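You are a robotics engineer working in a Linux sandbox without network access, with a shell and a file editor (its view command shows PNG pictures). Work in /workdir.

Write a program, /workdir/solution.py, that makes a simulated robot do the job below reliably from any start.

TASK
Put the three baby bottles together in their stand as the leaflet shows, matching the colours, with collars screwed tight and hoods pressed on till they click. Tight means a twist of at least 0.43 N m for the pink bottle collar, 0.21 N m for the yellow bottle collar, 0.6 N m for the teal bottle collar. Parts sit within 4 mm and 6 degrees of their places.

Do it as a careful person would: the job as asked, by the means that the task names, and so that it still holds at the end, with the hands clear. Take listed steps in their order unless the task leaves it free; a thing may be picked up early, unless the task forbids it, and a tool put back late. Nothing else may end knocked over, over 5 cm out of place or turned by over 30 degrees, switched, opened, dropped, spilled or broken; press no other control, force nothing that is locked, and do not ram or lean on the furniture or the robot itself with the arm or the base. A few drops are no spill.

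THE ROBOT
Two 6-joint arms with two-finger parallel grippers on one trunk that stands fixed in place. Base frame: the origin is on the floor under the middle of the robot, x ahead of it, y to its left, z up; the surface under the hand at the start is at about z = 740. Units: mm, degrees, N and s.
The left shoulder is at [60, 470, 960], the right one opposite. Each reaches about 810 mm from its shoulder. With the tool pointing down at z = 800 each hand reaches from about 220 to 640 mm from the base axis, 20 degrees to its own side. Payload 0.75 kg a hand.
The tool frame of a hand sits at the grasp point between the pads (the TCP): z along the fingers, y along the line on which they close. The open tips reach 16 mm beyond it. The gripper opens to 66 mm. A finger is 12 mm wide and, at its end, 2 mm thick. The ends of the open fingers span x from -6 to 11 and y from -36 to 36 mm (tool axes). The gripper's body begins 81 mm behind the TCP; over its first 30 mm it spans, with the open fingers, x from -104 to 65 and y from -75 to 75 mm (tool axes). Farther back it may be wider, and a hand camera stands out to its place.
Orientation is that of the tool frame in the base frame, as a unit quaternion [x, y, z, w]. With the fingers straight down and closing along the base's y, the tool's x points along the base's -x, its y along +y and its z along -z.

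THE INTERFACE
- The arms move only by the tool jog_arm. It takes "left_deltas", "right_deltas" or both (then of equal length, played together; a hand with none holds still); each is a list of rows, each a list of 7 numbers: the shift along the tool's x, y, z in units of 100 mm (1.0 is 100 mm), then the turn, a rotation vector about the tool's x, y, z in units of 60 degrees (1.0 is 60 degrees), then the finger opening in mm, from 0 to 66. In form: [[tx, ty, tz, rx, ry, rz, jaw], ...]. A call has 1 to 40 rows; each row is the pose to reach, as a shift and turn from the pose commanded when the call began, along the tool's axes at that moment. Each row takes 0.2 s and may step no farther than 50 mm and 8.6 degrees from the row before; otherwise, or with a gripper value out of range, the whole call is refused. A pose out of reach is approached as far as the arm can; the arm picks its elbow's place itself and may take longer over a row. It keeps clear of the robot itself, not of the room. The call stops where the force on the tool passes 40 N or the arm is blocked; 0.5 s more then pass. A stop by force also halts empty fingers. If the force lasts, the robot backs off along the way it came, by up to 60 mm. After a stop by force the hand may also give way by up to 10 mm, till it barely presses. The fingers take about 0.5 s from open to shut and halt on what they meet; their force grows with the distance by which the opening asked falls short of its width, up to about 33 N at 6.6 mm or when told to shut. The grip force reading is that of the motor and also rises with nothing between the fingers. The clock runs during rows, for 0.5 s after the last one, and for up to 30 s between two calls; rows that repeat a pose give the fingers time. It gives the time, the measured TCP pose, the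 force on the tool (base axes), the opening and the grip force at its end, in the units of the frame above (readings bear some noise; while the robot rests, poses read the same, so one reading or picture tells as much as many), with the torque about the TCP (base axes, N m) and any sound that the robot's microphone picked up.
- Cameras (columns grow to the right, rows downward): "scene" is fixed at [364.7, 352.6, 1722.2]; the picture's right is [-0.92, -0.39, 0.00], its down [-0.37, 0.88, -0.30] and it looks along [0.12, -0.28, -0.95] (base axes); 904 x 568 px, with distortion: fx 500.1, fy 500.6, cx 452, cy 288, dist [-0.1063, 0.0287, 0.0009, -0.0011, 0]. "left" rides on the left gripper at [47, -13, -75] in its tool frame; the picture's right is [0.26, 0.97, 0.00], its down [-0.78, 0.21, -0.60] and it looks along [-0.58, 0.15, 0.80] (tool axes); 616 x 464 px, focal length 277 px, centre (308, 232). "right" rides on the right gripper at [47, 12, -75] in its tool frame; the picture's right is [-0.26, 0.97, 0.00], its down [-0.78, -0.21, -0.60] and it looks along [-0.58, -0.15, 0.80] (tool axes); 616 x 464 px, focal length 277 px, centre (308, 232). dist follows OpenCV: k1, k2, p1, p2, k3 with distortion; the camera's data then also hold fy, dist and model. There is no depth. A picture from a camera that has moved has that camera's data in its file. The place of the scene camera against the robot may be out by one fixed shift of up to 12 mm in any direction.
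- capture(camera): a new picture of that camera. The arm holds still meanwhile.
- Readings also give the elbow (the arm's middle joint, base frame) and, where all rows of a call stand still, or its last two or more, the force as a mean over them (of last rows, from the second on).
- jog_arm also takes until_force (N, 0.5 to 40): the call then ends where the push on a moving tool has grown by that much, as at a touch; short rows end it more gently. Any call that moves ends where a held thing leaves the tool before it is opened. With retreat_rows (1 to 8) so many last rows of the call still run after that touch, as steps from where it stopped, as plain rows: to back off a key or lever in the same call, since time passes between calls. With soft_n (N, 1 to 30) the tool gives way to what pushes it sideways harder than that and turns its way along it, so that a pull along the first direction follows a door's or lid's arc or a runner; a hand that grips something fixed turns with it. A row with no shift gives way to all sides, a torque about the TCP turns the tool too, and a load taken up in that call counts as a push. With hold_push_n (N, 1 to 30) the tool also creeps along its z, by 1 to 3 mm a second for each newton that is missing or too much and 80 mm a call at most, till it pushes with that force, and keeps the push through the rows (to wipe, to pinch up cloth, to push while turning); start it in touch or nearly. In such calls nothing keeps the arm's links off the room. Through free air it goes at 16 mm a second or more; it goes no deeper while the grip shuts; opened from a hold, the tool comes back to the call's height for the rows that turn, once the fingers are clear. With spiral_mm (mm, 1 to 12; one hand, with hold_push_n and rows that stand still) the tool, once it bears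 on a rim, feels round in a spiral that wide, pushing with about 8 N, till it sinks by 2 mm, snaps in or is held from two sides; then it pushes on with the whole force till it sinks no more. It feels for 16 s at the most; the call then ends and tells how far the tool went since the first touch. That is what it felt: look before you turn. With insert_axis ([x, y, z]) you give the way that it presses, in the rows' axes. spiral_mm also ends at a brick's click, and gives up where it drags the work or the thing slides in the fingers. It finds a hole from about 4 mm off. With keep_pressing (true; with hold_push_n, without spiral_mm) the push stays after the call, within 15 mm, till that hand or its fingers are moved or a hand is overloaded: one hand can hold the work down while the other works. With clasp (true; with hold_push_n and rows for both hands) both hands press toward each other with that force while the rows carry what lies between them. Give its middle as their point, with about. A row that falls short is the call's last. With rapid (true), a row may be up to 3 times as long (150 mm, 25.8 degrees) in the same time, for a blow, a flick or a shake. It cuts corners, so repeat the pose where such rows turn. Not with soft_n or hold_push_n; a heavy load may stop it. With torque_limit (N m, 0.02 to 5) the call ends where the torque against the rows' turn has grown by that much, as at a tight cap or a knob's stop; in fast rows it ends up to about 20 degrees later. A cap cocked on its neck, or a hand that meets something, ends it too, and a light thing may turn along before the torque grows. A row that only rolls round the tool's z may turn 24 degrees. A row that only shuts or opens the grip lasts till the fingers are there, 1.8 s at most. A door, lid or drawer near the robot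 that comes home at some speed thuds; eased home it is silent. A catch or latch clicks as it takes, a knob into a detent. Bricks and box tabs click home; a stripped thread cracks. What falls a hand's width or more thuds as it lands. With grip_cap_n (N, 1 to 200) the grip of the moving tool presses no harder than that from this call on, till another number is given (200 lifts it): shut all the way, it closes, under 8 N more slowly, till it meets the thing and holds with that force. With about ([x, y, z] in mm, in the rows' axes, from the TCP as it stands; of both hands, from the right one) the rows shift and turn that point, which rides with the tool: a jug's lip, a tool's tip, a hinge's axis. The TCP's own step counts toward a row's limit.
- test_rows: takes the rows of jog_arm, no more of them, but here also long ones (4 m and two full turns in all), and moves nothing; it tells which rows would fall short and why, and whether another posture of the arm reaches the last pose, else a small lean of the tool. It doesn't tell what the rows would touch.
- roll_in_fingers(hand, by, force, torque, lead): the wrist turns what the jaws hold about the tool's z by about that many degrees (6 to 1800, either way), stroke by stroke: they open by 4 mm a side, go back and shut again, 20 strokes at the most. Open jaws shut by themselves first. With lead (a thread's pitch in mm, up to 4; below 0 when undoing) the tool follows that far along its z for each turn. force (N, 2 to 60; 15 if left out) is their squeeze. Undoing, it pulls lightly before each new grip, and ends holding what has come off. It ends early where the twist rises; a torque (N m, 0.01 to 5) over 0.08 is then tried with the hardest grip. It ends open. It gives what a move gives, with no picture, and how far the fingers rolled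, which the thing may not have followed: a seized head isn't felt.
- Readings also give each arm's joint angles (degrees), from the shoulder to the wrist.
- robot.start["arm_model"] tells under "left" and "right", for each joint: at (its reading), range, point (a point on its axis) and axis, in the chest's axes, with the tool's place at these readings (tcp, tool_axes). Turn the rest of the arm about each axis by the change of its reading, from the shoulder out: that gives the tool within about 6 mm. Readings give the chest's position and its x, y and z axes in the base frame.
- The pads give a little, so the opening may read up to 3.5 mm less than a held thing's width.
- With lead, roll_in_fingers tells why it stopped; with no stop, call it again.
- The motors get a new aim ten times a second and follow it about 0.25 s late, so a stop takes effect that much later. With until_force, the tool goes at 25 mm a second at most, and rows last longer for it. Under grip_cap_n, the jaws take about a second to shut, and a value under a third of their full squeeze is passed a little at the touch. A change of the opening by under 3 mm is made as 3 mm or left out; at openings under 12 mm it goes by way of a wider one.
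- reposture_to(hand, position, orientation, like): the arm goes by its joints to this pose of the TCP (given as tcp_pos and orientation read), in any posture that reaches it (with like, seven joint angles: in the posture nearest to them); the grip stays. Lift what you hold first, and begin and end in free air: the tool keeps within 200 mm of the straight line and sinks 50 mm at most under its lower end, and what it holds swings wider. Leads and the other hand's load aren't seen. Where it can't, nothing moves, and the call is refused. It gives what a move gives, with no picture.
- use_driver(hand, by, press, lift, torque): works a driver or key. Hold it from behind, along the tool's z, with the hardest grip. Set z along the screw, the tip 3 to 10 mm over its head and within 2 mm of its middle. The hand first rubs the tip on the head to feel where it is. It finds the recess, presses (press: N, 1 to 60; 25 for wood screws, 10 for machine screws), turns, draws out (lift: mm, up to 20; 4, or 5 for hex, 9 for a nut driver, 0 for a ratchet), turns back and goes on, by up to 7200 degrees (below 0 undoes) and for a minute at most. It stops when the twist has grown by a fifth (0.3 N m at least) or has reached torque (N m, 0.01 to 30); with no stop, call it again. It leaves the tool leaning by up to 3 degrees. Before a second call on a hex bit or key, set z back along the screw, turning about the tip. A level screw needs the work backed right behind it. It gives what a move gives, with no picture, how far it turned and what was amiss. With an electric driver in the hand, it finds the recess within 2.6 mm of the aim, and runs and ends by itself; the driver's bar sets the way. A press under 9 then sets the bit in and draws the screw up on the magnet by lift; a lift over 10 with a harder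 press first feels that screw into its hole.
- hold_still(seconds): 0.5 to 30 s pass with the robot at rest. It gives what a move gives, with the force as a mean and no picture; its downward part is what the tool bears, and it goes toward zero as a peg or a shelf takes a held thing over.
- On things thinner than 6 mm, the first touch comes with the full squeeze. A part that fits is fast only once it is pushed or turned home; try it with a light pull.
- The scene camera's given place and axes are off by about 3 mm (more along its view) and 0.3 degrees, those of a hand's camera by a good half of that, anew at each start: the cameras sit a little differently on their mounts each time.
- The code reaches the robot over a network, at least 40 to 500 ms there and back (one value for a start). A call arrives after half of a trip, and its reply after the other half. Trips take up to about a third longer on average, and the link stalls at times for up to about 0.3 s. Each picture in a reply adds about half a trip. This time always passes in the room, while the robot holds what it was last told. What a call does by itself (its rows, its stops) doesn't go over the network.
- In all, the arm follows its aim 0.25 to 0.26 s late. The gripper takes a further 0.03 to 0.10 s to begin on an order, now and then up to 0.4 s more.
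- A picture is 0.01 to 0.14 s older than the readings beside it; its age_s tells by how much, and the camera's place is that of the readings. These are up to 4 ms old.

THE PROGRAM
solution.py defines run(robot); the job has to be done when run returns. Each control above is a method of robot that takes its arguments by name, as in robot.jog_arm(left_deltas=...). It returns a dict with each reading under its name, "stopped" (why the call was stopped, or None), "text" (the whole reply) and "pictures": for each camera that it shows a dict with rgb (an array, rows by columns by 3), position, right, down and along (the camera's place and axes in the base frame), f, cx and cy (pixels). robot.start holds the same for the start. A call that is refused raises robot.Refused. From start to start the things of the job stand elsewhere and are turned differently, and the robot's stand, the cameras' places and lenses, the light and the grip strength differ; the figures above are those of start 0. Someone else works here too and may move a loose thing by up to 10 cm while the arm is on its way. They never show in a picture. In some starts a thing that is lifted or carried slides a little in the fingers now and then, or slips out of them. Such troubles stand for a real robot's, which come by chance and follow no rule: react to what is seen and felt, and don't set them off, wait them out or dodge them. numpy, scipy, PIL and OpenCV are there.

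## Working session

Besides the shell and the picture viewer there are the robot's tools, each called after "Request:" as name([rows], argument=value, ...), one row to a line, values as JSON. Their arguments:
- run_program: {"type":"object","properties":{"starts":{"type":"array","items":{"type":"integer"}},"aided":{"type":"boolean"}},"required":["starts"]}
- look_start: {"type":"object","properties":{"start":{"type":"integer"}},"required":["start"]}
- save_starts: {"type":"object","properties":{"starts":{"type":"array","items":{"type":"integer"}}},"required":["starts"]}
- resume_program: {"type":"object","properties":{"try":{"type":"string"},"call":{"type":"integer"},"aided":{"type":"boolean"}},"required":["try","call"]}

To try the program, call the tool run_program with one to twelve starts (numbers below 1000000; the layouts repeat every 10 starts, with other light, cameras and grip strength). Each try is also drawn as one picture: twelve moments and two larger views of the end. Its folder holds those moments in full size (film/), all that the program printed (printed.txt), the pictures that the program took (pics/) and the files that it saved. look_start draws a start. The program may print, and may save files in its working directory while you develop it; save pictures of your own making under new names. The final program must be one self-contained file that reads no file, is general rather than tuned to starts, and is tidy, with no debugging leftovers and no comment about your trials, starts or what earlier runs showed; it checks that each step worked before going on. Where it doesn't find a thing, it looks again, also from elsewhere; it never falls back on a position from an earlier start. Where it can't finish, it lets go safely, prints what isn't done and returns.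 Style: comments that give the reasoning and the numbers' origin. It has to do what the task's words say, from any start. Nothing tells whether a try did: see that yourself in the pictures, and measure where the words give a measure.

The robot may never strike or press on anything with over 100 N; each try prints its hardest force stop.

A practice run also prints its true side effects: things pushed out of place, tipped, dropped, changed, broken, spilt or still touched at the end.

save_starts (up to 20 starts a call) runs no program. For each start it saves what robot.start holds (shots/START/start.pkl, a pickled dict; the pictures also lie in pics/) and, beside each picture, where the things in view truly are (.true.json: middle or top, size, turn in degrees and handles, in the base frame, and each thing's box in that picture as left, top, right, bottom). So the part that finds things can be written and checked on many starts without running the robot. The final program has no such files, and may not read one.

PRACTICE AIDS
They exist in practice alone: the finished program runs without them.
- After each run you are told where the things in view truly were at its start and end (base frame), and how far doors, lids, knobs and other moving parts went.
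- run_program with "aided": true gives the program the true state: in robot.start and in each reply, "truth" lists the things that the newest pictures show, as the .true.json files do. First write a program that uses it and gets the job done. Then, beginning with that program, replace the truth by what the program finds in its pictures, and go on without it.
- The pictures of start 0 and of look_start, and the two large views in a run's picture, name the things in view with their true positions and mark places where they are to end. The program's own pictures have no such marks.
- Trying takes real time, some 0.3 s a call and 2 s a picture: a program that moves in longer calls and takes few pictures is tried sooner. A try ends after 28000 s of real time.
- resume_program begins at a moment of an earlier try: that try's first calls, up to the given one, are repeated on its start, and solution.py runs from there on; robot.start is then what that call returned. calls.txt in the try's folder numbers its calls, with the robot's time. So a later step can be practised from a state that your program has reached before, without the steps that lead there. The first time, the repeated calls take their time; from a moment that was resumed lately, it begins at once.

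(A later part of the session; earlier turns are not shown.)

```bash
cd /workdir && cat src/d_arm.py src/g_moves.py
```

```text
# ---------------------------------------------------------------------------------------------------------- arms

class Arm:
    """One arm: its kinematics, what the pictures have taught about its errors, and its moves.

    Joint angles are kept in a plain z-y-y-z-y-z form, which has a closed inverse. `read` are the angles at the
    motors, `q` the true ones.
    """
    # Friction lets a joint rest anywhere in a band round its aim. Half widths and middles of these bands, as moves of
    # the joints to and fro show them: a constant part, and a part per mm of the lever of the hand's weight.
    BAND, BAND_BY_LEVER = np.array([.135, .32, .39, .14, .19, .14]) * DEG, np.array([0, 1.55, 0, 0, 0, 0]) * DEG / 1000
    DROOP, DROOP_BY_LEVER = np.array([0, -.22, .2, 0, 0, 0]) * DEG, np.array([0, 3, .6, 3.2, 1.1, 0]) * DEG / 1000
    STIFFNESS = np.array([43, 165, 200, 10, 37, 10.4]) * 1000       # N mm a radian, from pressing on a fixed thing
    # Sigmas of the errors; together they make the 2 to 6 degrees by which the hand may differ from its reading.
    OFFSET = np.array([1.5, 1.5, 1.5, 2.5, 2.5, 2.5]) * DEG
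    SAG = np.array([0, 1, 1, 2, 2, 0]) * DEG / 1000
    PLAY = np.array([.06, .06, .06, .15, .15, .15]) * DEG
    PLAY_TRAVEL = 10 * DEG          # a joint forgets its play over about this much travel

    def __init__(self, robot, belief, name):
        self.robot, self.belief, self.name = robot, belief, name
        model = robot.start['arm_model'][name]
        chest, origin = np.transpose(robot.start['chest axes']), robot.start['chest position']
        self.used = [i for i, (low, high) in enumerate(model['range']) if high > low]
        points = np.array(model['point'])[self.used] @ chest.T + origin
        tcp = chest @ model['tcp'] + origin
        self.shoulder = points[1]
        self.links = norm(np.diff([points[1], points[2], points[4], tcp], axis=0))
        # Errors, learnt from pictures: joint offsets, sag per lever arm, play that comes and goes, shift of the base.
        self.errors = np.zeros(21)
        self.offset, self.sag, self.play, self.shift = np.split(self.errors, [6, 12, 18])
        self.columns = belief.enrol(self, np.r_[self.OFFSET, self.SAG, self.PLAY, 4, 4, 3])
        q = self.inverse(tcp, chest @ np.transpose(model['tool_axes']))
        self.sign = np.sign(np.sum(self.chain(q)[3] * (np.array(model['axis'])[self.used] @ chest.T), axis=1))
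        self.zero = q - self.sign * np.radians(model['at'])[self.used]
        self.limits = np.sort(self.zero + self.sign * np.radians(model['range'])[self.used].T, axis=0)
        self.lag = np.zeros(6)          # where each joint stands in its friction band
        self.moves = 0                  # free moves that have borne this out since the robot last chose its own aim
        self.jaw = 66.
        self.read = q
        side = -1 if name == 'left' else 1
        self.palm = palm_shape(side)
        self.link_shapes = [link_shape(length) for length in self.links[:2]]
        self.fingers = [Body(belief, 'finger', Finger(y)).put(self, (0, 0, 0), np.eye(3), 0, 0) for y in (-1, 1)]
        self.skins = [self.palm.skin(14)] + [finger.shape.skin(6) for finger in self.fingers]
        self.held, self.heard = None, ''
        self.note(robot.start)

    def chain(self, q):
        """TCP, tool axes, and a point on and the direction of each joint axis, for one or many postures."""
        q = np.asarray(q)
        frame, point, points, axes = np.eye(3), self.shoulder + np.zeros(q.shape[:-1] + (3,)), [], []
        for i, length in enumerate((0, self.links[0], self.links[1], 0, 0, self.links[2])):
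            pitch = i in (1, 2, 4)
            frame = frame @ (about_y if pitch else about_z)(q[..., i])
            points.append(point)
            axes.append(frame[..., 1 if pitch else 2])
            point = point + length * frame[..., 2]
        return point, frame, np.stack(points, -2), np.stack(axes, -2)

    def jacobian(self, q):
        tcp, _, points, axes = self.chain(q)
        return np.concatenate([np.cross(axes, tcp[..., None, :] - points), axes], -1).swapaxes(-1, -2)

    def inverse(self, tcp, axes):
        """The elbow-up posture with the forearm rolled least; nan where the pose is out of reach."""
        upper, fore, hand = self.links
        wrist = tcp - hand * axes[..., 2] - self.shoulder - self.shift
        span = norm(wrist)
        bend = (span ** 2 - upper ** 2 - fore ** 2) / (2 * upper * fore)
        elbow = np.arccos(np.where(abs(bend) <= 1, bend, np.nan))
        lean = np.arccos(wrist[..., 2] / span) - np.arctan2(fore * np.sin(elbow), upper + fore * np.cos(elbow))
        waist = heading(wrist)
        rest = (about_z(waist) @ about_y(np.nan_to_num(lean + elbow))).swapaxes(-1, -2) @ axes
        roll = (heading(rest[..., 2]) + np.pi / 2) % np.pi - np.pi / 2
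        rest = about_z(-roll) @ rest
        pitch = np.arctan2(rest[..., 0, 2], rest[..., 2, 2])
        return np.stack([waist, lean, elbow, roll, pitch, np.arctan2(rest[..., 1, 0], rest[..., 1, 1])], -1)

    def allows(self, q, spare=2 * DEG):
        """Whether postures are within the joints' ranges, and clear of the stretched elbow's singularity."""
        return ((q > self.limits[0] + spare) & (q < self.limits[1] - spare)).all(-1) & (q[..., 2] > 16 * DEG)

    def bearing(self, point):
        return heading(point - self.shoulder)

    def error(self, q):
        """True minus read joint angles. A joint sags with the lever of the hand's weight about it."""
        return self.offset + self.sag * self.jacobian(q)[..., 2, :] + self.play * self.memory(q)

    def memory(self, q):
        return np.exp(-abs(q - self.read) / self.PLAY_TRAVEL)

    def nudge(self, correction):
        self.errors += correction

    def motion(self, point):
        """As Body.motion, for the hand."""
        joints = self.jacobian(self.q)
        joints[:3] += skew(self.pose()[0] - point) @ joints[3:]
        jac = np.zeros((6, len(self.belief.cov)))
        jac[:, self.columns] = np.c_[joints, joints * self.jacobian(self.read)[2], joints, np.eye(6, 3)]
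        return jac

    def solids(self):
        """The arm's own pieces as (shape, position, axes, owner)."""
        q = self.q
        joints = self.chain(q)[2] + self.shift
        links = [(shape, joints[i], about_z(q[0]) @ about_y(q[1:i + 1].sum()), self)
                 for i, shape in zip((1, 2), self.link_shapes)]
        return links + [(self.palm, *self.pose(), self)] + [(f.shape, *f.pose(), f) for f in self.fingers]

    @property
    def q(self):
        return self.read + self.error(self.read)

    def pose(self, q=None):
        tcp, axes = self.chain(self.q if q is None else q)[:2]
        return tcp + self.shift, axes

    def note(self, reply):
        """Takes in a reply. Joint and tool readings are both rounded, so the two are averaged by their steps."""
        get = lambda key: np.array(reply[f'{self.name}_{key}'], float)
        q = self.zero + self.sign * np.radians(get('joint angles'))[self.used]
        tcp, axes = self.chain(q)[:2]
        miss = np.r_[get('tcp_pos') - tcp, turn_vector(Rotation.from_quat(get('orientation')).as_matrix() @ axes.T)]
        weight = 1 / np.repeat([.15, .055 * DEG], 3)
        jac = self.jacobian(q) * weight[:, None]
        q = q + np.linalg.solve(jac.T @ jac + np.eye(6) / (.03 * DEG) ** 2, jac.T @ (weight * miss))
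        kept, play, cov = self.memory(q), np.arange(12, 18) + self.columns.start, self.belief.cov
        self.play *= kept
        cov[play] *= kept[:, None]
        cov[:, play] *= kept
        cov[play, play] += (1 - kept ** 2) * self.PLAY ** 2
        self.read = q
        self.force, self.torque, self.gap = get('wrist_force'), get('wrist_torque'), float(get('finger_gap'))
        self.reply = reply
        for finger in self.fingers:
            finger.at[1] = finger.shape.side * self.gap / 2

    def jog(self, rows, **options):
        """Returns why the call ended early, or None."""
        self.note(self.robot.jog_arm(**{f'{self.name}_deltas': np.asarray(rows, float).tolist()}, **options))
        self.heard += ''.join(line for line in self.reply['text'].splitlines() if line.startswith('heard'))
        return self.reply['stopped'] or ('out of reach' if 'out of reach' in self.reply['text'] else None)

    def command(self, aims, **options):
        """Sends motor aims as rows. Returns why the call ended early, or None."""
        start, start_axes = self.chain(self.aim)[:2]
        tcp, axes = self.chain(aims)[:2]
        rows = np.c_[(tcp - start) @ start_axes / 100, turn_vector(start_axes.T @ axes) / (60 * DEG),
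                     np.full(len(aims), self.jaw)]
        stopped = self.jog(rows, **options)
        # After a stop the robot aims at where it stands.
        self.lag = self.read - (self.read if stopped else aims[-1]) - self.band(self.read)[1]
        self.moves *= not stopped
        return stopped

    def follow(self, path, free=True):
        """Runs through true postures, aiming ahead of each joint by its friction band."""
        before, lag, aims = self.read, self.lag, [self.aim]
        wanted = path - self.error(path)
        # A joint with under 0.4 mm to do is aimed at the middle of its band, where its friction holds it still.
        busy = abs(wanted - before).max(0) > .04 * DEG
        for q, step in zip(wanted, np.diff(np.vstack([before, wanted]), axis=0)):
            band, middle = self.band(q)
            lag = busy * np.clip(lag - 12 * step, -band, band)      # the aim crosses a band 12 times as fast
            aims.extend(self.sweep(aims[-1], q - lag - middle, 1.35))
        for piece in np.array_split(aims[1:] + aims[-1:], 1 + len(aims) // 40):
            stopped = self.command(piece)
            if stopped:
                return stopped
        if free:
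            # A joint that has moved trails by its band. Each call misses by about 1 mm, so this is averaged.
            self.moves += 1
            moved = (abs(lag) >= band) & ((self.read - before) * np.sign(lag) < -.25 * DEG)
            self.lag += (np.where(moved, lag, np.clip(self.lag, -band, band)) - self.lag) / min(self.moves, 6)
        return None

    def leap(self, q):
        """Goes to a near posture by the joints; rows, being poses, cannot steer a wrist that is straight."""
        aim = q - self.error(q) - self.band(q)[1]
        tcp, axes = self.chain(aim)[:2]
        like = np.zeros(7)
        like[self.used] = np.degrees(self.sign * (aim - self.zero))
        self.note(self.robot.reposture_to(hand=self.name, position=tcp.tolist(), like=like.tolist(),
                                          orientation=Rotation.from_matrix(axes).as_quat().tolist()))
        self.lag = self.read - aim - self.band(self.read)[1]
        return self.reply['stopped']

    def sink(self, depth, force, stir=0.):
        """Creeps straight down till the hand pushes with that force. Unlike a move, this adds no scatter.

        With `stir`, the hand meanwhile circles out to that radius and back, which finds a hole that it just misses.
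        """
        rates, before = np.linalg.solve(self.jacobian(self.q), np.r_[-UP, 0, 0, 0]), self.read
        way = unit(self.jacobian(self.aim)[:3] @ rates) @ self.chain(self.aim)[1]
        t = np.linspace(0, 1, 36 if stir else min(int(4 + 2 * depth / force), 40))      # 2.5 mm a second and newton
        spiral = turn(np.outer(6 * np.pi * t, way)) @ unit(np.cross(way, [0, 1, 0]))
        spiral *= stir * np.minimum(1.2 * t, 6 * (1 - t))[:, None]
        stopped = self.jog(np.c_[spiral / 100, np.tile([0, 0, 0, self.jaw], (len(t), 1))],
                           hold_push_n=force, insert_axis=way.tolist())
        band = self.band(self.read)[0]
        trailing = abs(rates * (self.chain(self.read)[0] - self.chain(before)[0])[2]) > band
        self.lag, self.moves = np.where(trailing, -np.sign(rates) * band, self.lag), 0
        return stopped

    def line(self, start, tcp, axes, step=15.):
        """Postures along a straight line from the posture start to a pose."""
        first, first_axes = self.pose(start)
        swing = turn_vector(axes @ first_axes.T)
        count = int(max(norm(tcp - first) / step, norm(swing) / (4 * DEG))) + 1
        t = np.arange(1, count + 1)[:, None] / count
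        return self.inverse(first + t * (tcp - first), turn(t * swing) @ first_axes)

    def sweep(self, start, end, size=1.):
        """Postures along a straight line of the joints; steps of size 1 take the tool up to 30 mm and 6 degrees."""
        tcp, axes = self.chain(np.linspace(start, end, 21))[:2]
        turns = norm(turn_vector(axes[1:] @ axes[:-1].swapaxes(1, 2)))
        count = int(20 / size * max(norm(np.diff(tcp, axis=0)).max() / 30, turns.max() / (6 * DEG))) + 1
        return np.linspace(start, end, count + 1)[1:]

    @property
    def aim(self):
        return self.read - self.lag - self.band(self.read)[1]

    def band(self, q):
        lever = -self.jacobian(q)[2]
        return self.BAND + self.BAND_BY_LEVER * abs(lever), self.DROOP + self.DROOP_BY_LEVER * lever

    def grip(self, jaw, force=200):
        self.jaw, before = jaw, self.read
        self.jog([[0, 0, 0, 0, 0, 0, jaw]] * 3, grip_cap_n=force)
        self.lag = self.lag + self.read - before

    def roll(self, angle, step, **options):
        """Turns the last joint alone, clockwise as the hand looks; `step` is the turn per row."""
        count = int(np.ceil(abs(angle) / step))
        return self.command(self.aim + np.outer(np.arange(1, count + 1) / count, np.eye(6)[5] * angle), **options)


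# --------------------------------------------------------------------------------------------------------- moving

class Mover(World):
    """Moves that keep clear of all that is known."""
    FAR = 40.                       # clearances are not worked out beyond this
    MARGIN = 18.                    # on the way: the arm cuts corners and sags by up to a centimetre

    def other(self, arm):
        return self.left if arm is self.right else self.right

    def room(self, points, ignore=(), radii=0.):
        """For points[pose, point]: each pose's clearance from the solids."""
        least = np.full(points.shape[:2], self.FAR) + radii
        for shape, at, axes, owner in self.solids():
            if owner not in ignore:
                near = norm(points - (at + axes @ shape.middle)) - shape.radius < least
                if near.any():
                    least[near] = np.minimum(least[near], shape.distance((points[near] - at) @ axes))
        return (least - radii).min(1)

    def clearance(self, arm, postures, jaw=None, ignore=(), load=True):
        """For each posture: how far the hand, its load and the forearm are from all else."""
        shape, postures = postures.shape[:-1], postures.reshape(-1, 6)
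        half = np.array([0, (max(arm.jaw, arm.gap) if jaw is None else jaw) / 2, 0])
        skin = np.vstack([arm.skins[0], arm.skins[1] - half, arm.skins[2] + half])
        # The robot keeps off its own platform by its readings, and lets the hand 4 mm nearer than this model.
        tcp, axes = arm.chain(postures - arm.error(postures))[:2]
        allowed = PLATFORM.distance(tcp[:, None] + skin @ axes.swapaxes(1, 2)).min(1) + 4
        if arm.held and load:
            skin = np.vstack([skin, arm.held.at + arm.held.skin @ arm.held.axes.T])
        tcp, axes, joints, _ = arm.chain(postures)
        hand = tcp[:, None] + skin @ axes.swapaxes(1, 2)
        forearm = joints[:, 2:3] + np.linspace(0, 1, 9)[:, None] * (joints[:, 4:5] - joints[:, 2:3])
        radii = np.r_[np.zeros(hand.shape[1]), np.full(9, 42.)]
        ignore = (arm, *arm.fingers, arm.held, *ignore)
        return np.minimum(self.room(np.hstack([hand, forearm]) + arm.shift, ignore, radii), allowed).reshape(shape)

    def unhindered(self, arm, thing):
        """What a plan need not keep clear of: the thing itself, and the other arm, which will make way."""
        return [thing, self.other(arm), *self.other(arm).fingers]

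    def raised(self, arm, q, height):
        """The posture so much higher, drawn back toward the shoulder as far as the reach demands."""
        tcp, axes = arm.pose(q)
        back = np.outer(np.arange(0, 200, 10), about_z(q[0])[:, 0])
        postures = arm.inverse(tcp + height * UP - back, axes)
        return postures[np.argmax(arm.allows(postures))]

    def travel(self, arm, goal):
        """Goes to a posture by the lowest route that is clear."""
        start = arm.q
        if not arm.allows(goal, 0):
            raise Failed(f'the {arm.name} arm cannot reach')
        if abs(goal - start).max() < 1.5 * DEG and abs(arm.jaw - arm.gap) < 3:
            return None
        ends = self.clearance(arm, np.array([start, goal]))
        routes = [[]]
        for height in (30, 60, 100, 150):
            up, over = self.raised(arm, start, height), self.raised(arm, goal, height)
            routes += [[up], [over], [up, over]]
        routes += [[up, self.rest(arm), over]]
        # The margin grows with the distance from either end; failing all routes, a third of it has to do.
        for share, vias in product((1, 1 / 3), routes):
            if np.isnan(vias).any():
                continue
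            path = np.vstack([arm.sweep(a, b) for a, b in zip([start, *vias], [*vias, goal])] + [goal])
            apart = norm(arm.pose(path)[0][:, None] - arm.pose(np.array([start, goal]))[0])
            margin = np.minimum((ends + share * apart / 4).min(1) - 1, share * self.MARGIN)
            if (self.clearance(arm, path) > margin).all():
                return self.go(arm, path)
        raise Failed(f'the {arm.name} arm has no clear way')

    def go(self, arm, path, free=True):
        if not arm.allows(path, 0).all():
            raise Failed(f'the {arm.name} arm cannot reach')
        while len(path):
            bent = np.r_[abs(path[:-1, 4]) > 10 * DEG, True]
            count = np.argmin(np.r_[bent, False]) or np.argmax(bent) + 1
            stopped = arm.follow(path[:count], free) if bent[0] else arm.leap(path[count - 1])
            if stopped:
                raise Failed(f'the {arm.name} arm was stopped: {stopped}')
            path = path[count:]

    def shift(self, arm, tcp, axes=None, step=12., within=np.inf):
        """A short straight move; made again while friction leaves the hand farther off than `within`."""
        axes = arm.pose()[1] if axes is None else axes
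        for _ in range(3):
            self.go(arm, arm.line(arm.q, tcp, axes, step))
            if norm(arm.pose()[0] - tcp) < within:
                break

    def rest(self, arm):
        """High beside the trays, out of the scene camera's way."""
        point = arm.shoulder + [240, 30 * np.sign(arm.shoulder[1]), 60]
        return arm.inverse(point, pointing(arm.bearing(point), 0))

    def park(self, arm):
        self.travel(arm, self.rest(arm))

    def withdraw(self, arm, distance):
        """Draws the hand back along its fingers, as far as its reach lets it."""
        tcp, axes = arm.pose()
        path = arm.line(arm.q, tcp - distance * axes[:, 2] + 5 * UP, axes, 12.)
        self.go(arm, leading(path, arm.allows(path)))

    def inspect(self, arm, target, yaw, tilt, distance, lowest=930.):
        """Brings the hand's camera to look at a point, as nearly from this heading, tilt and distance as it can.

        Gives whether there was such a place; if not, the hand stays where it is.
        """
        offs = np.mgrid[-60:61:15, -30:21:10, -60:91:30].reshape(3, -1).T
        offs = offs[np.argsort(norm(offs / [20, 12, 50]), kind='stable')]
        axes = pointing(yaw + offs[:, 0] * DEG, tilt + offs[:, 1] * DEG)
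        # The fingers hide the lower half of the picture; the middle of the upper half is 14 degrees off their line.
        aimed = arm.camera.at + np.outer(distance + offs[:, 2], about_y(-14 * DEG) @ UP)
        tcp = target - (axes @ aimed[..., None])[..., 0]
        postures = arm.inverse(tcp, axes)
        for q in postures[arm.allows(postures, 6 * DEG) & (tcp[:, 2] > lowest) & (self.strain(postures) < 3)]:
            if self.clearance(arm, q, 66) > 30:
                arm.jaw = arm.jaw if arm.held else 66.
                self.travel(arm, q)
                return True
        return False

    @staticmethod
    def strain(q):
        """A cost for postures that are hard to steer: elbow nearly straight or shut, wrist nearly straight or rolled."""
        q = abs(np.nan_to_num(q)) / DEG
        return (np.maximum(50 - q[..., 2], 0) ** 2 / 300 + np.maximum(q[..., 2] - 125, 0) / 3
                + np.maximum(25 - q[..., 4], 0) / 4 + np.maximum(q[..., 3] - 55, 0) / 8)

    def choose(self, arm, tcp, axes, cost, way, jaw, ignore=(), least=2., wanted=10.):
        """Index and cost of the best pose among many, or None and inf. `way` are offsets that must be clear too."""
        postures = arm.inverse(tcp[:, None] + way, axes[:, None])
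        smooth = abs(np.diff(np.nan_to_num(postures), axis=1)).max((1, 2)) < 40 * DEG
        cost = np.where(arm.allows(postures).all(1) & smooth, cost + self.strain(postures).max(1), np.inf)
        best, best_cost = None, np.inf
        for i in np.argsort(cost):
            if cost[i] >= best_cost:
                break
            room = self.clearance(arm, postures[i], jaw, ignore, load=False).min()
            if room > least and cost[i] + max(wanted - room, 0) / 2 < best_cost:
                best, best_cost = i, cost[i] + max(wanted - room, 0) / 2
        return best, best_cost
```

```bash
cd /workdir && cat src/h_find.py src/j_parts.py
```

```text
# ------------------------------------------------------------------------------------------------------- finding

class Finder(Mover):
    """Looks for things: for all of them at first, and later for one that has been moved or has fallen."""

    def survey(self):
        """Finds everything and gives each part its seat. The views from the hands also teach each arm its errors."""
        for swing, tilt in ((35, 30), (10, 40), (55, 20)):
            self.discover(self.overview())
            for arm in self.arms:
                side = np.sign(arm.shoulder[1])
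                ahead = np.r_[arm.shoulder[:2] + [450, -200 * side], TABLE_Z]       # the middle of this arm's field
                tray = min((tray.point() for tray in self.trays if tray.known and tray.point()[1] * side > 0),
                           key=lambda point: norm(point - ahead), default=ahead)
                stand = self.stand.point() if self.stand.known else ahead * [1, 0, 1]
                for target, off in ((tray, -swing), (tray, swing), (stand, swing / 2)):
                    self.inspect(arm, target + 30 * UP, arm.bearing(target) + side * off * DEG, tilt * DEG, 340)
                    view = self.look(arm.camera)
                    self.discover(view)
                    if self.stand.seen:
                        self.read_labels(view)
                self.park(arm)
            orders = sorted(permutations(range(3)), key=lambda order: -self.labels[order, range(3)].sum())
            best, second = (self.labels[order, range(3)].sum() for order in orders[:2])
            missing = [thing.name for thing in self.things if thing.sightings < 2 and thing.kind != 'tray']
            missing += ['labels on the stand'] * int(best - second < .5)
            if not missing:
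                return self.assign(self.stand.shape.wells[list(orders[0])])
        raise Failed('could not find: ' + ', '.join(missing))

    def assign(self, wells):
        """The seats: a teat's flange lies on the neck, a collar on the thread's start, a hood on the collar's step."""
        for colour, well in zip(COLOURS, wells):
            bottle, collar = self.bottles[colour], self.collars[colour]
            for part, base, seat in ((bottle, self.stand, well + WELL_FLOOR * UP), (self.teats[colour], bottle, 111 * UP),
                                     (collar, bottle, 113 * UP), (self.hoods[colour], collar, 14 * UP)):
                part.base, part.seat = base, seat

    def overview(self):
        for arm in self.arms:
            self.park(arm)
        return self.look(self.overhead)

    def watch(self, arm):
        """Has the idle hand's camera look on from its own side."""
        at, axes = self.stand.pose()
        yaw = (self.across(axes, arm.bearing(at)) + arm.bearing(at)) / 2
        self.inspect(arm, at + 140 * UP, yaw, 45 * DEG, 340, 900)

    @staticmethod
    def across(axes, near):
        """Of the two headings across a stand with these axes, the one nearer to `near`."""
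        return near + wrap(2 * (heading(axes[:, 1]) - near)) / 2

    def places(self, thing, last):
        """Where to look for a lost thing: where it was, where its paint shows from above, and then all over."""
        yield last
        yield np.r_[last[:2], TABLE_Z]
        spots = [spot for spot, _ in self.spots(self.overview(), thing, thing.part)]
        yield from sorted(spots, key=lambda spot: norm(spot - last))[:4]
        field = np.transpose(mesh((330, 600), (-390, -130, 130, 390), [TABLE_Z]))
        yield from field[np.argsort(norm(field - last))]

    def guesses(self, view, thing, last):
        """Rough poses of a lost thing: as it was, standing, fallen, or askew on its seat."""
        yield last
        for at, axes in self.standing(view, thing):
            yield at, axes @ about_z(np.pi * (axes[:, 0] @ last[1][:, 0] < 0))     # the stand's ends stay as they were
        if thing.part:
            yaws = np.arange(0, 360, 30) * DEG
            for spot, _ in self.spots(view, thing, fallen=True)[:3]:
                for tilt in thing.FALLEN[thing.kind]:
                    yield from (self.resting(thing, spot, yaw, tilt * DEG) for yaw in yaws[:12 if tilt < 180 else 1])
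            if thing.base is self.stand or thing.base.seated:
                yield from ((thing.goal() + height * UP, np.eye(3)) for height in (0, 8))
                mouth = thing.goal() + (22 if thing.kind == 'bottle' else 6) * UP
                yield from ((mouth, about_z(yaw) @ about_y(20 * DEG)) for yaw in yaws[::2])

    def confirm(self, arm, thing, place, last):
        """The pose near a place that pictures from two sides bear out best, or None."""
        if not self.inspect(arm, place, arm.bearing(place) - 30 * DEG, 20 * DEG, 290):
            return None
        view = self.look(arm.camera)
        fits = [fit for fit in self.matches(view, thing, self.guesses(view, thing, last), (8, 8, 2), (3, 3, 10))
                if norm((fit.pose[0] - place)[:2]) < 200]
        fits.sort(key=lambda fit: -fit.quality)
        if not fits:
            return None
        place = fits[0].pose[0]
        self.inspect(arm, place, arm.bearing(place) + 40 * DEG, 25 * DEG, 250)
        view = self.look(arm.camera)
        pairs = [(first.quality + second.quality, second) for first in fits[:8]
                 for second in self.matches(view, thing, [first.pose], 2, 3)]
        return max(pairs, key=lambda pair: pair[0])[1].pose if pairs else None

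    def settle(self, thing, at, axes):
        """Enters a thing that was found: on its seat or at rest where its pose is near to that, else as it is."""
        thing.known = True
        if not thing.part:
            return thing.put(None, *self.resting(thing, at, heading(axes[:, 0])), (4, 4, .2), (.05, .05, 2))
        if thing.fits(at, axes):
            return thing.put(thing.base, thing.seat + (at - thing.goal()) * UP, np.eye(3), (1, 1, 2), (2, 2, 0))
        for tilt in (0, *thing.FALLEN[thing.kind]):
            rest = self.resting(thing, at + axes @ thing.shape.middle, heading(axes[:, 2]), tilt * DEG)
            if norm(rest[0] - at) < 8 and rest[1][:, 2] @ axes[:, 2] > np.cos(12 * DEG):
                return thing.put(None, *rest, (3, 3, .3), (.5, .5, 3))
        return thing.put(None, at, axes, 3, 3)

    def find(self, thing):
        if thing.seated and not self.stand.seen:    # it may have gone along with the stand
            self.find(self.stand)
        last = thing.pose()
        thing.put(None, *last, 0, 0).known = False
        for place in self.places(thing, thing.middle()):
            arm = min(self.arms, key=lambda arm: norm(place - arm.shoulder))
            self.park(self.other(arm))
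            if pose := self.confirm(arm, thing, place, last):
                self.settle(thing, *pose)
                return self.look(arm.camera)
        raise Failed(f'the {thing.name} cannot be found', thing)


# --------------------------------------------------------------------------------------------- taking and putting

class Handling(NamedTuple):
    """How a kind of part is taken and put in its seat."""
    depth: float                    # the point between the pads, this far beyond the TCP, goes on the part's axis ...
    height: float                   # ... this far above its base ...
    width: float                    # ... where it is so wide
    jaw: float                      # opening on the way to it
    force: float                    # squeeze in N; the rubber teat and the thin hood get little
    gaps: tuple                     # least and most opening of a sound hold
    slants: tuple                   # degrees between the fingers and its axis, the best first; more gives more reach
    hover: float                    # heights above its seat: where it is clear of what it goes on, ...
    poise: float                    # ... where it is some 5 mm short of touching, ...
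    home: float                     # ... and below which it is in, so that it may be let go
    aim: float                      # how well it must be centred there

    @property
    def pad(self):
        return np.array([3.5, 0, self.depth])


HANDLING = dict(bottle=Handling(0, 80, 54, 66, 30, (48, 56), (20, 30, 40, 50), 55, 35, 6, 1.),
                teat=Handling(10, 20, 25, 48, 10, (10, 34), (20, 30, 10, 40), 30, 13, 3, .9),
                collar=Handling(10, 9.5, 47.4, 64, 20, (42, 49), (32, 25, 40, 18), 52, 15, 3, .5),
                hood=Handling(4, 24, 45.1, 64, 11, (38, 48), (32, 25, 40, 18), 44, 13, 2.5, .5))


class Fitter(Setter):
    # Further slants for a part that has fallen over; below zero the hand has its camera on the other side.
    STEEP = (50, -30, -45, 60, -60, 75)
    CROSSWISE = (90, 110, -110, -130, 140, -145, 150)       # these can only turn it and lay it down again

    def grips(self, arm, thing, slant):
        """The best tool axes for taking a part at this slant and their cost, or None and inf."""
        how, own = HANDLING[thing.kind], thing.pose()[1]
        level = heading(own[2]) if abs(own[2, 2]) < .99 else 0      # from this side the pads are level with each other
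        axes = own @ pointing(level + np.arange(0, 360, 15) * DEG, slant * DEG)
        axes = axes[(abs(axes[:, 2, 1]) < .2) & (axes[:, 2, 2] < -.4)]
        if not len(axes):
            return None, np.inf
        back = -axes[:, None, :, 2] * np.linspace(self.back_off(thing), 0, 4)[:, None]
        way = np.concatenate([back, np.tile(np.outer([15, 35], UP), (len(axes), 1, 1))], axis=1)
        i, cost = self.choose(arm, thing.point(how.height) - axes @ how.pad, axes, self.twist(arm, thing.point(), axes),
                              way, how.jaw, self.unhindered(arm, thing), .5, 8.)
        return None if i is None else axes[i], cost

    @staticmethod
    def twist(arm, point, axes):
        """A cost for fingers that do not close square to the arm."""
        return 2 * abs(wrap(heading(axes[..., 1]) - np.pi / 2 - arm.bearing(point)))

    @staticmethod
    def back_off(thing):
        """From this far back the open fingers are well clear of a part, and the camera sees all of it."""
        return thing.shape.height - HANDLING[thing.kind].height + 45

    def placing(self, arm, thing, slant, grip):
        """The best tool axes for seating a part whose base is at `grip` in the tool's frame, and their cost."""
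        how, goal = HANDLING[thing.kind], thing.goal()
        axes = pointing(arm.bearing(goal) + np.arange(0, 360, 15) * DEG, slant)
        i, cost = self.choose(arm, goal - axes @ grip, axes, self.twist(arm, goal, axes),
                              np.outer([0, 15, how.hover], UP), how.jaw, self.unhindered(arm, thing), 2., 12.)
        return None if i is None else axes[i], cost

    def plan_grip(self, arm, thing):
        """Tool axes for taking a part, such that it can then go straight to its seat, and their cost."""
        how, best, best_cost = HANDLING[thing.kind], None, np.inf
        for rank, slant in enumerate(how.slants + self.STEEP):
            rank *= 2 if rank >= len(how.slants) else 1
            if rank >= best_cost:
                break
            axes, cost = self.grips(arm, thing, slant)
            if rank + cost < best_cost:
                grip = how.pad - how.height * pointing(0, slant * DEG)[2]
                cost += rank + self.placing(arm, thing, slant * DEG, grip)[1]
                if cost < best_cost:
                    best, best_cost = axes, cost
        return best, best_cost

    def take(self, arm, thing, axes):
        how = HANDLING[thing.kind]
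        target = lambda: thing.point(how.height) - axes @ how.pad
        planned, arm.jaw = target(), how.jaw
        self.travel(arm, arm.inverse(planned - self.back_off(thing) * axes[:, 2], axes))
        for short, within in ((20, np.inf), (0, 2.)):
            self.look(arm.camera)
            if thing.missed or short and not thing.seen or norm(target() - planned) > 8:
                raise Failed(f'the {thing.name} is not where it was', thing)
            self.shift(arm, target() - short * axes[:, 2], axes, 8., within)
        arm.grip(0, how.force)
        if not how.gaps[0] < arm.gap < how.gaps[1]:
            raise Failed(f'the fingers missed the {thing.name}', thing)
        # The pads centre the part and square it up between them.
        tcp, axes = arm.pose()
        at, lean = (thing.point() - tcp) @ axes, thing.pose()[1][:, 2] @ axes
        arm.held = thing.put(arm, at * [1, 0, 1], about_y(np.arctan2(lean[0], lean[2])), (1.5, .5, 1.5), (1, 2, 1),
                             how.pad)
        width = how.width if arm.gap < how.width else 2 * thing.shape.half[0]    # a teat may be caught by its flange
        thing.shape.squash[1] = min((arm.gap + 1.3) / width, 1)                 # the pads give by 1.3 mm
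        self.shift(arm, tcp + 35 * UP, step=8.)

    def release(self, arm):
        thing = arm.held
        arm.grip(HANDLING[thing.kind].jaw)
        thing.put(None, *thing.pose(), 3, 3)
        thing.shape.squash[1], arm.held = 1, None

    @staticmethod
    def slant(thing):
        """The angle between a held part's axis and the fingers."""
        return np.arctan2(-thing.axes[0, 2], -thing.axes[2, 2])

    @staticmethod
    def line_up(arm, point, axes):
        """The tool's pose, near these axes, that has the held part upright with its base at a point."""
        lean = np.cross(axes @ arm.held.axes[:, 2], UP)
        axes = turn(lean) @ axes if norm(lean) > .7 * DEG else axes     # less is not worth stirring the wrist for
        return point - axes @ arm.held.at, axes

    def centre(self, arm, point, within):
        """Brings the held part's base to a point from above, again and again till the scatter leaves it right there."""
        for tries in range(15):
            tcp, axes = self.line_up(arm, point, arm.pose()[1])
            above = arm.line(arm.q, tcp + 5 * UP, axes, 6.)
            if not arm.allows(above).all() or abs(above[-1, 4]) < 12 * DEG:
                raise Failed(f'the {arm.held.name} has to be gripped anew')
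            self.go(arm, np.vstack([above, arm.line(above[-1], tcp, axes, 3.)]))
            if norm((arm.held.point() - point)[:2]) < within + .04 * tries:
                break

    def jostled(self, colour, lean):
        """After a touch the stand may have slid, and the bottle and its teat may be anywhere within their play."""
        self.stand.loosen((1, 1, 0), (0, 0, .4))
        for part, play in ((self.bottles[colour], .7), (self.teats[colour], 1.)):
            if part.seated:
                part.put(part.base, part.seat, np.eye(3), (play, play, .3), (lean, lean, 0))

    def look_at_load(self, arm, slide=0.):
        """Looks at the held part with both hands' cameras. It may have slid by so many mm and thrice the degrees."""
        thing = arm.held
        how = HANDLING[thing.kind]
        thing.loosen(slide * np.array([1, .2, 1]), slide * np.array([.3, 3, .3]), how.pad)
        self.look(arm.camera, self.other(arm).camera)
        if not thing.seen or not how.gaps[0] < arm.gap < how.gaps[1]:
            raise Failed(f'the {thing.name} is not in the fingers as it was')

    def try_seat(self, arm, share):
        """Centres the held part over its seat and lowers it with a light touch. Gives whether it has gone in.

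        A collar has to pass the teat's flange and then the neck, so it is aimed between the two, by that share.
        """
        thing = arm.held
        how, teat = HANDLING[thing.kind], self.teats[thing.colour]
        flange = lambda: (teat.point(9) - teat.goal()) * [1, 1, 0] * (thing.kind == 'collar')
        point = lambda: thing.goal() + how.poise * UP + share * flange()
        height = lambda: (thing.point() - thing.goal())[2]
        for _ in range(3):
            self.centre(arm, point(), how.aim)
            self.look_at_load(arm)
            if not thing.base.seen:
                raise Failed(f'the {thing.base.name} is not where it was', thing.base)
            if norm((thing.point() - point())[:2]) < how.aim + .3:
                break
        arm.sink(how.poise, 3)
        # A well has under a millimetre of play. Stirring only helps there: a bottle would sway along with the hand.
        for _ in range(2):
            if thing.kind == 'bottle' and height() > how.home:
                arm.sink(height(), 3, stir=4.5)
        self.jostled(thing.colour, 1.5)
        self.look_at_load(arm, 1.)
        self.jostled(thing.colour, .3)
        return height() < how.home and thing.pose()[1][2, 2] > np.cos(6 * DEG)

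    def put(self, arm):
        """Carries the held part to its seat, leaves it there, and sees that it sits right."""
        thing = arm.held
        axes, _ = self.placing(arm, thing, self.slant(thing), thing.at)
        if axes is None:
            raise Failed(f'the seat of the {thing.name} cannot be reached')
        self.travel(arm, arm.inverse(*self.line_up(arm, thing.goal() + HANDLING[thing.kind].hover * UP, axes)))
        self.look_at_load(arm, 1.)
        if not thing.base.seen:
            raise Failed(f'the {thing.base.name} is not where it was', thing.base)
        arm.heard = ''
        if not any(self.try_seat(arm, share) for share in (.5, .5, .1, .9) * 2):
            raise Failed(f'the {thing.name} does not go in')
        if thing.kind == 'hood' and 'snap' in arm.heard:    # the easiest fits go home under that touch
            self.clicked.add(thing.colour)
        self.release(arm)
        thing.put(thing.base, thing.seat, np.eye(3), (1, 1, 2), (3, 3, 0))
        self.withdraw(arm, self.back_off(thing))
        self.look(arm.camera, self.other(arm).camera)
        if not thing.seen or not thing.fits(*thing.pose()):
            raise Failed(f'the {thing.name} is not seated', thing)

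    def set_down(self, arm):
        """Lays the held part on a free spot: upright, or on its side across the arm's way, or however it can."""
        thing = arm.held
        how, slant = HANDLING[thing.kind], self.slant(thing)
        x, y, yaw = mesh(np.arange(270, 600, 40), np.arange(-520, 521, 40), np.arange(0, 360, 30) * DEG)
        spots = np.c_[x, y, np.full(len(x), TABLE_Z)]
        ignore = (TABLE, thing, arm, *arm.fingers)
        free = self.room(spots[:, None] + ring(thing.shape.radius + 15, 6, 8), ignore) > 20
        spots, yaw = spots[free], yaw[free]
        # At 450 mm from the shoulder the hand can lean to either side. The stand may have been moved by 100 mm.
        awkward = abs(norm((spots - arm.shoulder)[:, :2]) - 450) / 40
        awkward += np.maximum(140 - self.stand.shape.distance((spots - self.stand.at) @ self.stand.axes), 0) / 15
        for tilt in (0, np.sign(slant) * thing.FALLEN[thing.kind][0] * DEG, slant - 20 * DEG):
            axes = pointing(yaw, slant - tilt)
            low = ((thing.at + thing.shape.corners @ thing.axes.T) @ axes[0, 2]).min()
            tcp = spots - axes @ (thing.at + thing.axes @ thing.shape.middle) * [1, 1, 0] - low * UP
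            cost = awkward + norm(tcp - arm.pose()[0]) / 200
            cost += 4 * abs(np.cos(yaw - arm.bearing(spots))) if tilt else self.twist(arm, spots, axes)
            i = self.choose(arm, tcp, axes, cost, np.outer([0, 40], UP), how.jaw)[0] if axes[0, 2, 2] < -.45 else None
            if i is not None:
                self.travel(arm, arm.inverse(tcp[i] + 40 * UP, axes[i]))
                self.shift(arm, tcp[i] + 25 * UP, axes[i], 8.)      # it may hang lower than believed
                arm.sink(35, 2)
                self.release(arm)
                return self.withdraw(arm, self.back_off(thing))
        raise Failed(f'there is no place to set the {thing.name} down')

    def fit_part(self, arm, parts):
        """Seats the handiest of these parts. The other arm steps in where it must; failing both, a part is turned."""
        for arm in (arm, self.other(arm)):
            axes, _, thing = min(((*self.plan_grip(arm, thing), thing) for thing in parts), key=lambda plan: plan[1])
            if axes is not None:
                self.watch(self.other(arm))
                self.take(arm, thing, axes)
                return self.put(arm)
        plans = [(cost + abs(slant) / 20, arm, thing, axes) for arm in self.arms for thing in parts
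                 for slant in (0, *HANDLING[thing.kind].slants, *self.STEEP, *self.CROSSWISE)
                 for axes, cost in [self.grips(arm, thing, slant)]]
        _, arm, thing, axes = min(plans, key=lambda plan: plan[0])
        if axes is None:
            raise Failed(f'the {thing.name} cannot be reached', thing)
        self.park(self.other(arm))
        self.take(arm, thing, axes)
        self.set_down(arm)
        return self.find(thing)
```

```bash
cd /workdir && export OMP_NUM_THREADS=1 && cat dev/dry.py && python3 dev/rand.py 15 16 v | cut -c1-220 | tail -30
```

```text
# dry run of the planning: perfect arm, perfect eyes
import sys; sys.path.insert(0,'/workdir/dev')
from off import *
from layouts import load
class Dry(Job):
    def look(s,*c):
        for t in s.things: t.seen=True; t.missed=False; t.sightings=5
    def discover(s,v): pass
    def read_labels(s,v): pass
def dry(n,verbose=False):
    st,_=pickle.load(open(f'/workdir/runs/014_start{n or 10}/calls.pkl','rb')); j=Dry(Fake(st)); tr=load(n); stat=dict(rows=0)
    for th in j.things:
        t=[t for t in tr if th.name.split()[-1]==t['name'].split()[-1] and (th.paint not in COLOURS or th.paint in t['name'])][0]; tr.remove(t)
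        th.put(None,[*t['centre'][:2],t['foot_top_z'][0]],about_z(t['yaw']*DEG),0,0); th.known=True
    j.labels=np.eye(3)*3
    for a in j.arms:
        def follow(path,free=True,a=a): a.read=path[-1].copy(); stat['rows']+=len(path); a.gap=a.gap if a.held else a.jaw
        def grip(jaw,force=200,a=a):
            a.jaw=a.gap=jaw
            if jaw==0:
                th=min([t for t in j.things if t.kind!='tray'],key=lambda t:t.shape.distance(((a.pose()[0]+8*a.pose()[1][:,2]-t.point())@t.pose()[1])[None])[0]); a.gap=dict(stand=14,bottle=53,teat=18,collar=46,hood=44)[th.kind]
        def sink(d,f,a=a): a.read=a.inverse(a.pose()[0]-d*UP,a.pose()[1])
        a.sink=sink
        def roll(ang,step,a=a,**o): min(j.collars.values(),key=lambda c:norm(c.point()-a.pose()[0])).at[2]=107; a.read=a.read+np.eye(6)[5]*ang; a.torque=np.array([0,0,1.]); return 'x'
        def command(aims,a=a,**o): a.heard='snap'
        a.follow,a.grip,a.roll,a.command=follow,grip,roll,command; a.leap=lambda q,a=a: a.follow(q[None])
    for name in('bring_stand','take','put','tighten','press','watch','shunt'):
        def wrapd(*x,f=getattr(j,name),name=name):
            t0=time.time(); r0=stat['rows']; th=x[0].held if name=='put' else x[1] if name=='take' else None; f(*x)
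            a=x[0] if x and isinstance(x[0],Arm) else j.left
            if verbose: print(f'  {name} {th.name if th else ""} {time.time()-t0:.1f}s rows {stat["rows"]-r0}',(a.q/DEG).round(),'tilt',round(np.arccos(-a.pose()[1][2,2])/DEG))
            if name=='shunt': print('shunt',j.stand.point()-j.home[0],round(heading((j.stand.axes@j.home[1].T)[:,0])/DEG),end=' ')
            if name=='bring_stand': print(n,'stand',j.stand.point(),round(heading(j.stand.axes[:,0])/DEG),end=' ' if not verbose else '\n')
        setattr(j,name,wrapd)
    hold=j.hold
    def hold2(a,b,s,ax):
        hold(a,b,s,ax)
        if len(j.clicked)==3: print('\n  ',a.name,b.name,(a.q/DEG).round(),'head',round(heading(ax[:,2])/DEG),'tilt',round(np.arccos(-ax[2,2])/DEG),end=' ')
    j.hold=hold2
    t0=time.time()
    j.STEPS=34; j.run(); print(n,stat,f'{time.time()-t0:.0f}s')
if __name__=='__main__':
    for n in sys.argv[1].split(','): dry(int(n),len(sys.argv)>2)
  tighten  0.1s rows 115 [-61.  26.  85.   0.  68.  65.] tilt 0
  tighten  0.2s rows 72 [-53.  37.  68.   0.  75.  65.] tilt 0
  tighten  0.2s rows 73 [-47.  53.  42.   0.  86.  65.] tilt 0
  watch  0.0s rows 13 [-11. -13. 119. -47.  62.  85.] tilt 45
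  take teal hood 0.0s rows 30 [ 22.  56.  64.  18.  30. -29.] tilt 32
  put teal hood 0.1s rows 30 [56. 47. 51.  0. 50.  0.] tilt 32
  watch  0.0s rows 0 [-11. -13. 119. -47.  62.  85.] tilt 45
  take yellow hood 0.0s rows 27 [ 21.  49.  79.  41.  36. -77.] tilt 32
  put yellow hood 0.1s rows 34 [63. 40. 63.  0. 45. -0.] tilt 32
  watch  0.0s rows 0 [-11. -13. 119. -47.  62.  85.] tilt 45
  take pink hood 0.0s rows 34 [ 47.  43.  89. -45.  44. 101.] tilt 32
  put pink hood 0.2s rows 38 [71. 36. 70.  0. 42. -0.] tilt 32
  watch  0.0s rows 9 [ 51.   2. 106.  28.  33. -39.] tilt 45
  press  0.0s rows 31 [-61.  20.  88.  -0.  64.   0.] tilt 8
  watch  0.0s rows 0 [ 51.   2. 106.  28.  33. -39.] tilt 45
  press  0.0s rows 14 [-53.  31.  72.  -0.  69.   0.] tilt 8
  watch  0.0s rows 0 [ 51.   2. 106.  28.  33. -39.] tilt 45
  press  0.0s rows 16 [-47.  45.  49.  -0.  78.   0.] tilt 8

   right teal bottle [ 47.  66.  69. -59. -37.  40.] head 80 tilt 70   shunt  0.2s rows 95 [55. 20. 88.  1. 46. -2.] tilt 25
shunt [-192.3  -65.8    0. ] 84 
   left pink bottle [-35.  54.  92. -79.  66. 142.] head -120 tilt 64   shunt  0.3s rows 115 [-38.  10. 101.  -1.  44.   3.] tilt 25
shunt [-104.   15.    0.] 38 
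   right teal bottle [ 56.  66.  68.  49. -32. -35.] head 30 tilt 70   shunt  0.3s rows 101 [52. 40. 57.  1. 57. -2.] tilt 25
shunt [-100.3   -0.4    0. ] 38 
   left pink bottle [-51.  50. 113. -48. -57.  14.] head -10 tilt 70   shunt  0.5s rows 88 [-38.  15.  96.  -1.  45.   3.] tilt 25
shunt [-80.6   5.    0. ] 30   watch  0.0s rows 9 [-69.   0. 107.  46.  53. -77.] tilt 45
  watch  0.0s rows 27 [ 68.  23.  80. -37.  45.  55.] tilt 45
Not done: stand not back in its place
4 {'rows': 1833} 14s
```

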